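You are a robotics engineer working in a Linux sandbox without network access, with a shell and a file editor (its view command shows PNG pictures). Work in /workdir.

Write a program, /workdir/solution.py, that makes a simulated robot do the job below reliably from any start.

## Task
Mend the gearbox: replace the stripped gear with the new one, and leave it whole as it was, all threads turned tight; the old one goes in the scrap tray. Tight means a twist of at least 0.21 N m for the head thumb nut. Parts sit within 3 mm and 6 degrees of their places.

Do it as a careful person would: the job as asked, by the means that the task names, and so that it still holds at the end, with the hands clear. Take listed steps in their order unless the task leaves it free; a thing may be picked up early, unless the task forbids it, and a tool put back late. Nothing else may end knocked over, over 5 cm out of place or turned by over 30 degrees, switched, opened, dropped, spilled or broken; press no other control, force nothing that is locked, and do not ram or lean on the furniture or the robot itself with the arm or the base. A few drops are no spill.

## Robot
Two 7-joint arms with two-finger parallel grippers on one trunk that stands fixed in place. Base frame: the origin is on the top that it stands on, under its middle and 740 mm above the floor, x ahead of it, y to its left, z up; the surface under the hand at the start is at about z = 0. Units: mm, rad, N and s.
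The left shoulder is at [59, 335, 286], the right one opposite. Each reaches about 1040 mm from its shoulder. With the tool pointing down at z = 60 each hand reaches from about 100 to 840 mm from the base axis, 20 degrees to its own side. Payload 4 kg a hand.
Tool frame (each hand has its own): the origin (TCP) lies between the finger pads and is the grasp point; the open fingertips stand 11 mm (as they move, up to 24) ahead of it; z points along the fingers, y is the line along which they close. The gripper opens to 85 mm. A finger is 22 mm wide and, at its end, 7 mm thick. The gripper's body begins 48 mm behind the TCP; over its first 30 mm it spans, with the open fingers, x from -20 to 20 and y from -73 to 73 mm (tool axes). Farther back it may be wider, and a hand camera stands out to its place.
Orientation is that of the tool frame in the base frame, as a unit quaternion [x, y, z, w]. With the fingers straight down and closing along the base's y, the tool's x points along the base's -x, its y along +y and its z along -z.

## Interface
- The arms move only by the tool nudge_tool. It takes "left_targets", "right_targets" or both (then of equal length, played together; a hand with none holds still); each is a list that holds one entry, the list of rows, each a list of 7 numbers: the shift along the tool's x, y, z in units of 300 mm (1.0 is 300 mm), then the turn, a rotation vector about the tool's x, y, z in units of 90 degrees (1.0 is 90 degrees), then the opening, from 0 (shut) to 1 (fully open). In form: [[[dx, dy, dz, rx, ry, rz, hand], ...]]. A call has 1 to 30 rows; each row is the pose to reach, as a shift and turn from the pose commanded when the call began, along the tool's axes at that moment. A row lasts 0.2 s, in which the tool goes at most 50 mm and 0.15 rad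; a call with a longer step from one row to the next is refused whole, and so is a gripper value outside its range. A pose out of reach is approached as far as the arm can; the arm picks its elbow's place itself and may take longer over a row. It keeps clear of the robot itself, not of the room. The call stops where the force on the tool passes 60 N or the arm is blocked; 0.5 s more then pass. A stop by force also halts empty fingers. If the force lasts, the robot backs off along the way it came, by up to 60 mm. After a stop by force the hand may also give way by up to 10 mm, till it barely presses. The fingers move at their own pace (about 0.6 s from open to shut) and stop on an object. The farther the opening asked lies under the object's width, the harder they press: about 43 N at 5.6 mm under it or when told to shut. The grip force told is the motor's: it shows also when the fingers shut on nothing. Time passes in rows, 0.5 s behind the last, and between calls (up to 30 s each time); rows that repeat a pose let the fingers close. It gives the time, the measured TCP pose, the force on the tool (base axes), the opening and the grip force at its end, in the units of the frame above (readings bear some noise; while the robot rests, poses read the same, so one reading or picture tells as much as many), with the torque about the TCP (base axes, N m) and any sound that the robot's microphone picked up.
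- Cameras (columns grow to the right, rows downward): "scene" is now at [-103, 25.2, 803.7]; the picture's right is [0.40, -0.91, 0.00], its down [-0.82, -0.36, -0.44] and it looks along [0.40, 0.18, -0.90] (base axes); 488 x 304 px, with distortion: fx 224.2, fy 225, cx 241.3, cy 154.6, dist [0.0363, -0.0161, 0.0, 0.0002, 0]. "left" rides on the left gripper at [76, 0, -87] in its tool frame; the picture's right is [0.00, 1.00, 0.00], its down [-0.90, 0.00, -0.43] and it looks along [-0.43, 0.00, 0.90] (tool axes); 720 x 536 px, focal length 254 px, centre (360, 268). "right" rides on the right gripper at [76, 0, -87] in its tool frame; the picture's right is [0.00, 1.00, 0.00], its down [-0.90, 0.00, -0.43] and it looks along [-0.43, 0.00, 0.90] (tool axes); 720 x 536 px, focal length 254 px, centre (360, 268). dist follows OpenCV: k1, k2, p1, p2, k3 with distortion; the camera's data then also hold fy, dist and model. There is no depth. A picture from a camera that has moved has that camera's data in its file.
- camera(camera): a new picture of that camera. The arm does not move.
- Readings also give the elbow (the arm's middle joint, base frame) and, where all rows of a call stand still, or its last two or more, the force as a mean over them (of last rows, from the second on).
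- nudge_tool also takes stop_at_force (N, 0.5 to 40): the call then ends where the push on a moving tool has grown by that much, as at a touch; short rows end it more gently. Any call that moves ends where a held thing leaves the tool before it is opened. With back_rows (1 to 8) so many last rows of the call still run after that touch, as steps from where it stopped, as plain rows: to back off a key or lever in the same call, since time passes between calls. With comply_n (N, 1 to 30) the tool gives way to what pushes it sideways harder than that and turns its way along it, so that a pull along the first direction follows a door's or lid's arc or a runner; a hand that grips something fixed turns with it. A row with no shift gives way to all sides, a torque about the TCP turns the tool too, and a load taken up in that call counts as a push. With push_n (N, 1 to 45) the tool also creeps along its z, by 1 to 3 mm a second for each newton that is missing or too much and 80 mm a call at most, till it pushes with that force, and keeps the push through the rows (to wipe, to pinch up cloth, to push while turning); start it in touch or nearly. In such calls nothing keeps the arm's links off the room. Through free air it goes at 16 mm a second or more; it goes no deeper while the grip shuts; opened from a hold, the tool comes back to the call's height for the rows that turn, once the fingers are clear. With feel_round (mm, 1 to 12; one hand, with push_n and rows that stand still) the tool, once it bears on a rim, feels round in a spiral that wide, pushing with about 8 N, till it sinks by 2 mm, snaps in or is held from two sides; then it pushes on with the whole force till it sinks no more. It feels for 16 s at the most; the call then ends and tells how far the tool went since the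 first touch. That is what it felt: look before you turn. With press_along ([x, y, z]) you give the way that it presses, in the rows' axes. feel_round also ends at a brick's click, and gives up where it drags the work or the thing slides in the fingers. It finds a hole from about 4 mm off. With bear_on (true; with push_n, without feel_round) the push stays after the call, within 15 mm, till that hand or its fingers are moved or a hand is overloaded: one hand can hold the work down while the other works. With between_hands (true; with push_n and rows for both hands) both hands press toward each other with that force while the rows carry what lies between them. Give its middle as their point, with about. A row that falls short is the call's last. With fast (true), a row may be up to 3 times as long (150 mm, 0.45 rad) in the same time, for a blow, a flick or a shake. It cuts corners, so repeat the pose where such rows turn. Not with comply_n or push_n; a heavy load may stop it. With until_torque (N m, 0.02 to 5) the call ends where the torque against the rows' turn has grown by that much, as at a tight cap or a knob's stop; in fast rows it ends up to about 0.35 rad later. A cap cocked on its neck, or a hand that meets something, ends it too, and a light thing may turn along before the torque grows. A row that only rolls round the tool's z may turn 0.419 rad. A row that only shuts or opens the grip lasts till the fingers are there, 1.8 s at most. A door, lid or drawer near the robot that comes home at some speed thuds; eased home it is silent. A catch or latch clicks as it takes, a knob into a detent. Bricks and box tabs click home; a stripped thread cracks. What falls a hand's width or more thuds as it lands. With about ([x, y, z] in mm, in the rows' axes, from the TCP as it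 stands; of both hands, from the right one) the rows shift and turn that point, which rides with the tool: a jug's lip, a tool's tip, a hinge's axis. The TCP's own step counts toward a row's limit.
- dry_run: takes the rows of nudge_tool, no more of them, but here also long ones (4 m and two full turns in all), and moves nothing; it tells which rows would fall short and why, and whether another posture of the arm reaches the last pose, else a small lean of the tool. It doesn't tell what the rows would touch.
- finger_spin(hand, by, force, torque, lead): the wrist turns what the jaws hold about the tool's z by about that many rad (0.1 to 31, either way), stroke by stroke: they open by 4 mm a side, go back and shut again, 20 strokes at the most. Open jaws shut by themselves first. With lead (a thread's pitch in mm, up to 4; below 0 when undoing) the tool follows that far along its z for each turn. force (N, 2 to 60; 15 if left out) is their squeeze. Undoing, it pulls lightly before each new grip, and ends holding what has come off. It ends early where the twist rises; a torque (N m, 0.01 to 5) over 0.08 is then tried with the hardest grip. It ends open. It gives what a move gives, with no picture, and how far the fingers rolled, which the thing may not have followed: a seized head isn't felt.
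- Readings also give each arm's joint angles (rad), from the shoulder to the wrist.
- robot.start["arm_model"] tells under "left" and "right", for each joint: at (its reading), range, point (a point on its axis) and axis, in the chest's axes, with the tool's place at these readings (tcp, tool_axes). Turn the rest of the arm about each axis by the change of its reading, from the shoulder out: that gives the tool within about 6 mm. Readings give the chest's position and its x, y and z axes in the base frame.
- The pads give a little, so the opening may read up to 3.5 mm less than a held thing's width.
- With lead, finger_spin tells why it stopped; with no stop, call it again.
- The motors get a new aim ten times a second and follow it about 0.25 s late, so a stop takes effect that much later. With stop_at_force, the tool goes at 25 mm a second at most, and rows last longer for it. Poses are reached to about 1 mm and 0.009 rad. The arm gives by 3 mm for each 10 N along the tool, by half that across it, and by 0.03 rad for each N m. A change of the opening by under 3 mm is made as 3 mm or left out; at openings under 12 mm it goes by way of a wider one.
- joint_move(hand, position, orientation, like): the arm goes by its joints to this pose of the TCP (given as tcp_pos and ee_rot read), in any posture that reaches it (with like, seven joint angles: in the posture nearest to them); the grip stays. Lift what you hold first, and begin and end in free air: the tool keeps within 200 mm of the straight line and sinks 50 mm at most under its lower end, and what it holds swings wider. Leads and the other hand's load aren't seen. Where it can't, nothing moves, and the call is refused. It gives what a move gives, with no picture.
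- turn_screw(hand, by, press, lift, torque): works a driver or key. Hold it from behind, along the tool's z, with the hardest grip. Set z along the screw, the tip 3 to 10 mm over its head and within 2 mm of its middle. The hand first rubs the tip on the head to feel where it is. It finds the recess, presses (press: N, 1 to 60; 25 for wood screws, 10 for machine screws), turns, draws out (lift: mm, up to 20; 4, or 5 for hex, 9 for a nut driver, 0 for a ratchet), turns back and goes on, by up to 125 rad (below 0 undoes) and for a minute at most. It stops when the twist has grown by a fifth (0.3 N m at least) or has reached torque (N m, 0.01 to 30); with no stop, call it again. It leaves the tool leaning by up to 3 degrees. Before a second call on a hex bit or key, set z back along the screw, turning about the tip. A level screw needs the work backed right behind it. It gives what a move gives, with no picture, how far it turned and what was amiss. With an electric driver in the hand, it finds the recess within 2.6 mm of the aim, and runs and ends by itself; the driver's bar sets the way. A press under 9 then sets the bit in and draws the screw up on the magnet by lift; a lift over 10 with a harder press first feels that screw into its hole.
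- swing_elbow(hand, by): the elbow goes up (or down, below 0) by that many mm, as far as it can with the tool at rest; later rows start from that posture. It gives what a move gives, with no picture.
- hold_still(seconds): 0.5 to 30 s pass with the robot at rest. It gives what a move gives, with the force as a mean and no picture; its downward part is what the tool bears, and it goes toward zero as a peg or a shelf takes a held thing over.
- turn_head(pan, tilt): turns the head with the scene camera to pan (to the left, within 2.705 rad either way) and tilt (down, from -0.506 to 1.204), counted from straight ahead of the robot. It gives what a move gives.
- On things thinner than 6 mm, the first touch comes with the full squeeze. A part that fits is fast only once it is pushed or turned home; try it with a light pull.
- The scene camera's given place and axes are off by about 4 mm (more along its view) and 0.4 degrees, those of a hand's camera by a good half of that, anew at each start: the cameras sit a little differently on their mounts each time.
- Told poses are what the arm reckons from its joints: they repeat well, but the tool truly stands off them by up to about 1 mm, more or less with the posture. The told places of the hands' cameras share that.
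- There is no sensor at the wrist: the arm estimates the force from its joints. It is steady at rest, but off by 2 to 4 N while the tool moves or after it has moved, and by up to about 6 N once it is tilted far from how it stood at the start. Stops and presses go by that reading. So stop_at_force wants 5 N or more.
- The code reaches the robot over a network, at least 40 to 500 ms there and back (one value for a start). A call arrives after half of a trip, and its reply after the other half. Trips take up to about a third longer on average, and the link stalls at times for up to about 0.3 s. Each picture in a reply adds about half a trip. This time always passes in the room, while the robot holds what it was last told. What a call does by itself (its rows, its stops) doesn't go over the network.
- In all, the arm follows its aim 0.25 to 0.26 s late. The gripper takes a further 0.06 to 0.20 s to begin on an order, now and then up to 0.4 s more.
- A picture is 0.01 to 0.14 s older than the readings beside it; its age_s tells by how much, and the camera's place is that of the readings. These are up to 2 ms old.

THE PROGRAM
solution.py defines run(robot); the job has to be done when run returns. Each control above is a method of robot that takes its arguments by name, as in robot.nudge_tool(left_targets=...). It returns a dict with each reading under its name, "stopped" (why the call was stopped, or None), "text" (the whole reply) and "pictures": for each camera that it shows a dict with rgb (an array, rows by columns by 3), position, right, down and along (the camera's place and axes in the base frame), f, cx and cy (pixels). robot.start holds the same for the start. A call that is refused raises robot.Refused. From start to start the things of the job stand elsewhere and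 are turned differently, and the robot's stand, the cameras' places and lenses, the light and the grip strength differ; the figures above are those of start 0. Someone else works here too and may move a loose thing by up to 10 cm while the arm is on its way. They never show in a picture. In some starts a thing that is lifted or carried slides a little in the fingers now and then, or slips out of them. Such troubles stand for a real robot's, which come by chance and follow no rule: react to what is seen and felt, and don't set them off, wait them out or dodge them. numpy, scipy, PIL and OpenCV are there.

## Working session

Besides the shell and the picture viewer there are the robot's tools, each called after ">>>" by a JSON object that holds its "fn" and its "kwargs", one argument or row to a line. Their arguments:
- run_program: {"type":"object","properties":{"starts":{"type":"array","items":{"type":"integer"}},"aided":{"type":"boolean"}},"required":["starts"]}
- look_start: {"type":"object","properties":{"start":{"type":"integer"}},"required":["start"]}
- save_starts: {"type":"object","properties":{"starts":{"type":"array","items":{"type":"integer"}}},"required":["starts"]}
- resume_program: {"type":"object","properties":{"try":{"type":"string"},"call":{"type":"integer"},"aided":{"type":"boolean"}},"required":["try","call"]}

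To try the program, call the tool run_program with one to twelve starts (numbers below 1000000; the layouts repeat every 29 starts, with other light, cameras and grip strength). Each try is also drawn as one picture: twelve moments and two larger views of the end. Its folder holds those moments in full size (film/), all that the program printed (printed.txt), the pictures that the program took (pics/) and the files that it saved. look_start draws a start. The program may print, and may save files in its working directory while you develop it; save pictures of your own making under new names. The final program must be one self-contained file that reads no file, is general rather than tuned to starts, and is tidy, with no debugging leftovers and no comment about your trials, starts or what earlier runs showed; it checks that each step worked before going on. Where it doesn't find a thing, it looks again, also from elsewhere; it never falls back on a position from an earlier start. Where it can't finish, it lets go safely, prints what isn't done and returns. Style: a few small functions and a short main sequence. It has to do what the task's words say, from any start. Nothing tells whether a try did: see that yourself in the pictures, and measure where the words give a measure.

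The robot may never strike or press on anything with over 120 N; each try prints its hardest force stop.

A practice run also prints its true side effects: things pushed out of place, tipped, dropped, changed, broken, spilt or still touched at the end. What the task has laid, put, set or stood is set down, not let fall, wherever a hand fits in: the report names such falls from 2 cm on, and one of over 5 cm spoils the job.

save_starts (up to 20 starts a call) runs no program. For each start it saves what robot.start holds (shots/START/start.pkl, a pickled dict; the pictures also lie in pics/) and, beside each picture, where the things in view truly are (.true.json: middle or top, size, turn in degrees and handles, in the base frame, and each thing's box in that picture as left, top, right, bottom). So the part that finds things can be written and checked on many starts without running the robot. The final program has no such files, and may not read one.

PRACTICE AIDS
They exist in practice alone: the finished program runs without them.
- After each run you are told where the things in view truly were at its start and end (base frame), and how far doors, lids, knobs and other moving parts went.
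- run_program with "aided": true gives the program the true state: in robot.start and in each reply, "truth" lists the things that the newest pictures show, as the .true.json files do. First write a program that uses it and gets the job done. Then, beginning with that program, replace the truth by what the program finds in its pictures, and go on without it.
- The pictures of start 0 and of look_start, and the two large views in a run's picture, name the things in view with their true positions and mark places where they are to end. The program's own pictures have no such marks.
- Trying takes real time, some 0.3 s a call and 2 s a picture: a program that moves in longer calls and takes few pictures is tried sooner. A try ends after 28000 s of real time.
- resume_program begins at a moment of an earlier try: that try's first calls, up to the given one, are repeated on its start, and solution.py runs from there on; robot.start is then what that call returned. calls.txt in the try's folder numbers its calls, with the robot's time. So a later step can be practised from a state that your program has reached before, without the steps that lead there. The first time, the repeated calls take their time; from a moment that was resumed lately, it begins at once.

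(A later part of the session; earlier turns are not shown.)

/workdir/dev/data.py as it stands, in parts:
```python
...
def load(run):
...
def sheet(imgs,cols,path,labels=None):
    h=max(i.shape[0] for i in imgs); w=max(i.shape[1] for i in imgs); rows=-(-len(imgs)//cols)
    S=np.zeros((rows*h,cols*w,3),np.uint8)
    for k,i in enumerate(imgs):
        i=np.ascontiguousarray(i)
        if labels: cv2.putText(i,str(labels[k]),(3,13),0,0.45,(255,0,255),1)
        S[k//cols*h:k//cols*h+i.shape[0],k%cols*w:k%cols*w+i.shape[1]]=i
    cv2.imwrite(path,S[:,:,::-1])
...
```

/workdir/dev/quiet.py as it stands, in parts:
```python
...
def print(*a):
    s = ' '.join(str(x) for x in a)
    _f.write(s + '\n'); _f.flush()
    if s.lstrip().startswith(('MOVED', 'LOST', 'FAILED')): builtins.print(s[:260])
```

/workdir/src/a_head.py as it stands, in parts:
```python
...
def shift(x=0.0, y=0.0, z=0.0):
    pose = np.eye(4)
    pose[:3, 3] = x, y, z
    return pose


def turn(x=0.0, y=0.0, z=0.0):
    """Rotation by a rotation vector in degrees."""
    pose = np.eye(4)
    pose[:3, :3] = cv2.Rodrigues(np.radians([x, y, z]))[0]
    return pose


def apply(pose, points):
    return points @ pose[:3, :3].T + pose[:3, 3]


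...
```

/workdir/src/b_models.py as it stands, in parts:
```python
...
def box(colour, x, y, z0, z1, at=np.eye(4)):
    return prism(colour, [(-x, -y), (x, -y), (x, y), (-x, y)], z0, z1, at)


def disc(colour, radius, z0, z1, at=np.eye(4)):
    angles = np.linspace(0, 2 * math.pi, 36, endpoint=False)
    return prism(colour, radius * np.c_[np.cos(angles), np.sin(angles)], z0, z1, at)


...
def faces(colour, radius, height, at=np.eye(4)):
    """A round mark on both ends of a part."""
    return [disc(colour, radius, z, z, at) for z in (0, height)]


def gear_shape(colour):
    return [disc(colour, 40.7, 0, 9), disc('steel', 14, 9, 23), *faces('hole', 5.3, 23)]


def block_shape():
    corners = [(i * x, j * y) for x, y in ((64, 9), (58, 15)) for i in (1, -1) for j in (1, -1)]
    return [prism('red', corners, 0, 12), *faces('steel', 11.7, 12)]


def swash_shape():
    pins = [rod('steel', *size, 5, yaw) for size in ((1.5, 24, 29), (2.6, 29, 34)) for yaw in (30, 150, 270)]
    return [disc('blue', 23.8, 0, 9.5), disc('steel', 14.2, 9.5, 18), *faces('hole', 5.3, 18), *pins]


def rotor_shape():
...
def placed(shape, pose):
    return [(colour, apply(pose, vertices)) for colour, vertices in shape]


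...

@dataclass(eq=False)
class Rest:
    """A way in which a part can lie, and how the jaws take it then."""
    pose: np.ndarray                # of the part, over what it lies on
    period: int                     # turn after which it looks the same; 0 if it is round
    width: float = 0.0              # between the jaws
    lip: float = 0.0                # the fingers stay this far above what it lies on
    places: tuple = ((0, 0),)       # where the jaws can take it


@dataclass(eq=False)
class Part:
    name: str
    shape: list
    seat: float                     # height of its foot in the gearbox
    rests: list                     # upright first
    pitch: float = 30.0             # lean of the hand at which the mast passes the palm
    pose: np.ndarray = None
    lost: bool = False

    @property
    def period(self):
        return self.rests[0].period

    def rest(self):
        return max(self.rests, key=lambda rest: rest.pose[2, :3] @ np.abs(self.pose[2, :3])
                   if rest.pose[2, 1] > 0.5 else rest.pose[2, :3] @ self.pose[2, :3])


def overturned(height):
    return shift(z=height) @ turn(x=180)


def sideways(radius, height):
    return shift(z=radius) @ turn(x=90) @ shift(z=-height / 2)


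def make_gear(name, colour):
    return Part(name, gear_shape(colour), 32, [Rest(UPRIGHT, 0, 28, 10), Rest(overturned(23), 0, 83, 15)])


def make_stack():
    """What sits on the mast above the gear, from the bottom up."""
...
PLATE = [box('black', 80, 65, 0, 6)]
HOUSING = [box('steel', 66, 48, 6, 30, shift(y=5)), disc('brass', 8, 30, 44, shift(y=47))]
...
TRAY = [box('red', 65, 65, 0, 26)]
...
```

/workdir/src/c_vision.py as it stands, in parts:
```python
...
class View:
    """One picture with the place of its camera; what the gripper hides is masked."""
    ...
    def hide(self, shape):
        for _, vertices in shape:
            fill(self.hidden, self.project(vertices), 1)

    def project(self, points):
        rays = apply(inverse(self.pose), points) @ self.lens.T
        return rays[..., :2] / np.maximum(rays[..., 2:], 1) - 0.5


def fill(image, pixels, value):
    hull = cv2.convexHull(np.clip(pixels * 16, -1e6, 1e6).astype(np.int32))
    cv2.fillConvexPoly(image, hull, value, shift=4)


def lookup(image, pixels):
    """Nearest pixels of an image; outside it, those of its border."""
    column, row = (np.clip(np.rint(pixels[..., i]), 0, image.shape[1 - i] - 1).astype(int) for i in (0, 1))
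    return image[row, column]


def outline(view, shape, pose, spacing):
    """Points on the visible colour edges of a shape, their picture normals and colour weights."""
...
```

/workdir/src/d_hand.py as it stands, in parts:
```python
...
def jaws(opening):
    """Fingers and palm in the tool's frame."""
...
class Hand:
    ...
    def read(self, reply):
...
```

```bash
cd /workdir; cat > src/c2_map.py <<'E'
# ---------------------------------------------------------------- height map

CELL = 2.0
GRID = np.stack(np.meshgrid(np.arange(-100, 700, CELL), np.arange(-600, 600, CELL), [0.0]), -1)[:, :, 0]


def cells(points):
    return (points[..., :2] - GRID[0, 0, :2]) / CELL


def relief(shape):
    """The height of the solids over each cell."""
    heights = np.zeros(GRID.shape[:2], np.float32)
    for _, vertices in sorted(shape, key=lambda solid: solid[1][:, 2].max()):
        fill(heights, cells(vertices), vertices[:, 2].max())
    return heights


def brush(radius):
    return cv2.getStructuringElement(cv2.MORPH_ELLIPSE, (2 * round(radius / CELL) + 1,) * 2)


def sunk(heights, points):
    """How far the deepest of the points lies under the heights."""
    return float((lookup(heights, cells(points)) - points[:, 2]).max())


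def bare_table(view, known):
    """The cells that a picture shows as one stretch of smooth, pale table, known things aside."""
    view.hide(known)
    pixels, smooth = view.project(GRID), cv2.GaussianBlur(view.log, (0, 0), 0.8)
    seen = lookup(view.hidden, pixels) == 0
    tint = lookup(smooth, pixels)
    flat = seen & (lookup(np.hypot(*np.gradient(smooth.mean(2))), pixels) < 0.022)
    pale = flat & (tint.mean(2) > np.percentile(tint[flat].mean(1), 90) - 0.5)
    bare = pale & (np.ptp(tint - np.median(tint[pale], 0), axis=2) < 0.1)
    _, patches = cv2.connectedComponents(cv2.morphologyEx(bare.astype(np.uint8), cv2.MORPH_OPEN, brush(12)))
    return patches == np.bincount(patches.ravel())[1:].argmax() + 1


def clutter_heights(views, known):
    """Whatever is neither table nor known is taken to rise steeply from its edge."""
    free = np.any([bare_table(view, known) for view in views], 0) | (cv2.dilate(relief(known), brush(25)) > 0)
    free = cv2.morphologyEx(free.astype(np.uint8), cv2.MORPH_CLOSE, brush(15))
    depth = CELL * cv2.distanceTransform(1 - free, cv2.DIST_L2, 5)
    return np.where(free, 0, np.minimum(15 + 1.4 * depth, 200)).astype(np.float32)


E
cat > dev/vt.py <<'E'
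import sys,time,pickle; sys.path.insert(0,'/workdir/dev')
from data import load, sheet
for f in ('a_head','b_models','c_vision','c2_map','d_hand'): exec(open(f'/workdir/src/{f}.py').read())
np.set_printoptions(precision=2,suppress=True,linewidth=200)
PARTS=dict(zip(('block','collar','swash','rotor','nut'),make_stack())); PARTS['old']=make_gear('stripped gear','tan'); PARTS['new']=make_gear('new gear','green')
SH={k:p.shape for k,p in PARTS.items()}; SH['tray']=TRAY
H=dict(new=23,old=23,block=12,swash=18,rotor=30,collar=14,nut=13,tray=26)
SEAT=dict(old=32,block=56,collar=68,swash=82,rotor=100,nut=130)
def toolpose(d):
    T=np.eye(4); T[:3,:3]=Rotation.from_quat(d['quat']).as_matrix(); T[:3,3]=d['pos']; return T
def view(d,mount=np.eye(4)):
    return View(d,mount,placed(jaws(d['width']),toolpose(d)) if d['pos'] is not None else ())
def truepose(d,k):
    t=d['truth'][k]; T=shift(*t['centre'])@turn(z=t['yaw'])@shift(0,5 if k=='swash' else 0,-H[k]/2); return T
def draw(v,shape,pose,box=None,z=4):
    im=np.clip(v.rgb,0,255).astype(np.uint8); im=(255*(im/255.)**0.7).astype(np.uint8); im[v.hidden>0,2]+=50
    p,n,w,s=outline(v,shape,pose,2); px=v.project(apply(pose,p))
    c=v.project(pose[:3,3]+[0,0,10]); b=box or 50
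    x0,y0=int(c[0])-b,int(c[1])-b
    im=cv2.copyMakeBorder(im,400,400,400,400,0)[y0+400:y0+400+2*b,x0+400:x0+400+2*b]; im=cv2.resize(im,None,fx=z,fy=z,interpolation=cv2.INTER_CUBIC)
    for q in px: cv2.circle(im,tuple(np.rint((q-[x0,y0]+0.5)*z-0.5).astype(int).tolist()),0 if z<3 else 1,(255,0,255),-1)
    return im
RUNS=['014_start1','014_start16']+['015_start%d'%s for s in (31,32,34,35,36,38,40,54,55)]
E
cat > /tmp/t7.py <<'E'
exec(open('/workdir/dev/vt.py').read())
GB=PLATE+sum([placed(SH[k],shift(z=SEAT[k])) for k in SEAT],[])
cal=pickle.load(open('/tmp/cal.pkl','rb'))
ims=[]
for r in RUNS[1:]:
    D=load(r); T,mount=cal[r]
    known=placed(GB+HOUSING,T)+placed(SH['new'],truepose(D[1],'new'))+placed(TRAY,truepose(D[1],'tray'))
    V=[view(D[i],mount) for i in (1,2,3)]
    t=time.time(); h=clutter_heights(V,known); print(r,time.time()-t)
    im=cv2.remap(V[0].rgb,V[0].project(GRID).astype('f4'),None,1); im2=cv2.remap(V[1].rgb,V[1].project(GRID).astype('f4'),None,1)
    im=np.where((GRID[...,1]>-60)[...,None],im,im2)
    im[h>0]=im[h>0]*0.6+(100,0,100); k=relief(known)>0; im[k]=im[k]*0.6+(0,100,100)
    ims.append(np.ascontiguousarray(im.astype(np.uint8).transpose(1,0,2)[::-1,::-1]))
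sheet(ims,3,'/workdir/m.png',RUNS[1:])
E
python3 /tmp/t7.py
```

```text
014_start16 0.14770078659057617
015_start31 0.14286017417907715
015_start32 0.14470505714416504
015_start34 0.14656329154968262
015_start35 0.1488046646118164
015_start36 0.14986205101013184
015_start38 0.1455671787261963
015_start40 0.14954423904418945
015_start54 0.14884543418884277
015_start55 0.14773774147033691
```

View /workdir/m.png

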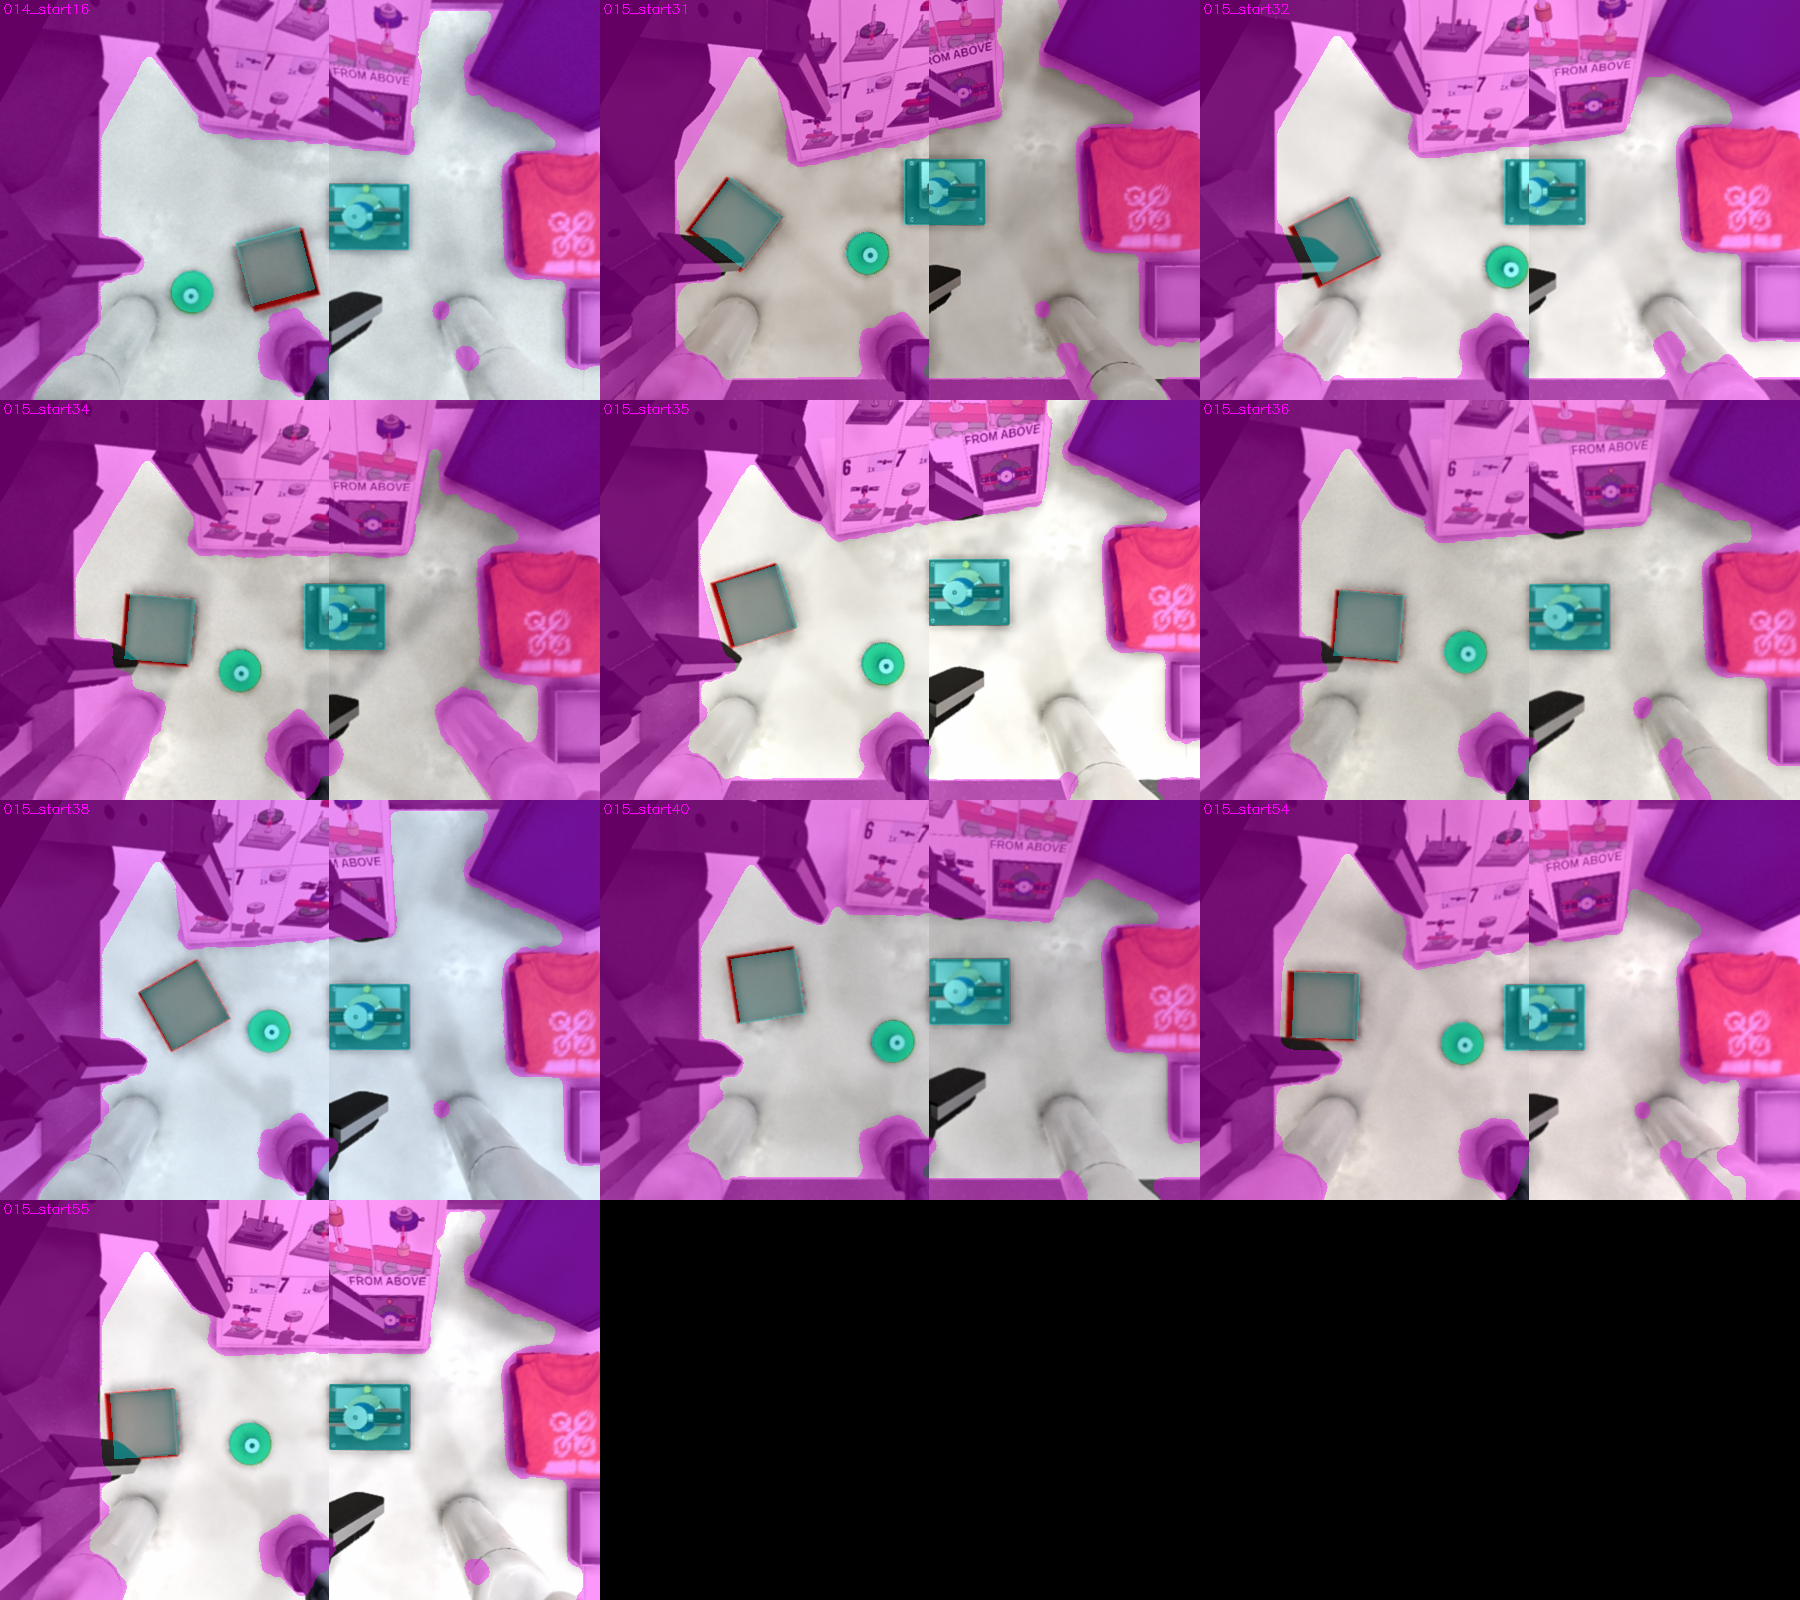

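```bash
cd /workdir; python3 - <<'E'
import re
s=open('src/c2_map.py').read().replace('brush(25)','brush(10)'); open('src/c2_map.py','w').write(s)
s=open('src/b_models.py').read()
i=s.index('@dataclass(eq=False)\nclass Rest')
s=s[:i]+'''@dataclass(eq=False)
class Thing:
    """Something to be found; a part of the gearbox also tells where it sits and how it is taken."""
    name: str
    shape: list
    period: int                     # turn after which it looks the same; 0 if it is round
    seat: float = 0.0               # height of its foot in the gearbox
    width: float = 0.0              # between the jaws
    lip: float = 0.0                # the fingertips stay this far above its foot
    pitch: float = 30.0             # lean of the hand, for the mast to pass the palm
    tumbles: tuple = ()             # poses other than upright in which it can lie
    pose: np.ndarray = None
    lost: bool = True


def overturned(height):
    return shift(z=height) @ turn(x=180)


def sideways(radius, height):
    return shift(z=radius) @ turn(x=90) @ shift(z=-height / 2)


def make_gear(name, colour):
    return Thing(name, gear_shape(colour), 0, 32, 28, 10, tumbles=(overturned(23),))


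def make_stack():
    """What sits on the mast above the gear, from the bottom up."""
    collar = [disc('brass', 10.9, 0, 14), *faces('hole', 5.3, 14)]
    nut = [disc('steel', 15.8, 0, 13), *faces('hole', 3.05, 13)]
    return [Thing('bearing block', block_shape(), 180, 56, 30, 1.5, tumbles=(sideways(15, 12),)),
            Thing('shaft collar', collar, 0, 68, 22, 1.5, tumbles=(sideways(11, 14),)),
            Thing('swash plate', swash_shape(), 120, 82, 28, 11, tumbles=(overturned(18),)),
            Thing('rotor head', rotor_shape(), 180, 100, 30, 7, tumbles=(sideways(15, 30), overturned(30))),
            Thing('thumb nut', nut, 0, 130, 31, 1.5, pitch=0, tumbles=(sideways(16, 13),))]


MAST_TOP = 142
THREAD_START = 136
TRAY_FLOOR = 4
PLATE = [box('black', 80, 65, 0, 6), disc('brass', 8, 32, 42, shift(y=47))]
FRAME = [box('black', 80, 65, 0, 6), box('steel', 66, 48, 6, 30, shift(y=5)), disc('steel', 5, 30, MAST_TOP),
         disc('brass', 8, 32, 44, shift(y=47)),
         *(disc('steel', radius, 30, top, shift(x)) for x in (-53, 53) for radius, top in ((7, 56), (2, 70)))]
TRAY = [box('red', 65, 65, 0, 26)]
TRAY_WALLS = [box('red', 65, 65, 0, TRAY_FLOOR),
              *(box('red', 2.5, 65, 0, 26, turn(z=yaw) @ shift(62.5)) for yaw in range(0, 360, 90))]


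'''
open('src/b_models.py','w').write(s)
E
cat > /tmp/v.py <<'E'
exec(open('/workdir/dev/vt.py').read())
cal=pickle.load(open('/tmp/cal.pkl','rb'))
ims=[]
for r,i in (('015_start38',42),('015_start38',39),('015_start38',3),('015_start38',43)):
    D=load(r); T,mount=cal[r]; v=view(D[i],mount)
    im=np.clip(v.rgb,0,255).astype(np.uint8); z=3
    im=cv2.resize(im,None,fx=z,fy=z,interpolation=cv2.INTER_CUBIC)
    sh=placed(FRAME,T) if i!=43 else placed(TRAY_WALLS,truepose(D[i],'tray'))
    for c,vs in sh:
        top=vs[vs[:,2]>vs[:,2].max()-0.1]
        cv2.polylines(im,[np.rint((v.project(top)+0.5)*z-0.5).astype(np.int32)],True,(255,0,255),1)
    c=(v.project(sh[0][1].mean(0))*z).astype(int)
    ims.append(im[max(0,c[1]-350):c[1]+350,c[0]-350:c[0]+350])
sheet(ims,2,'/workdir/m.png')
E
python3 /tmp/v.py
```

```text
(no output)
```

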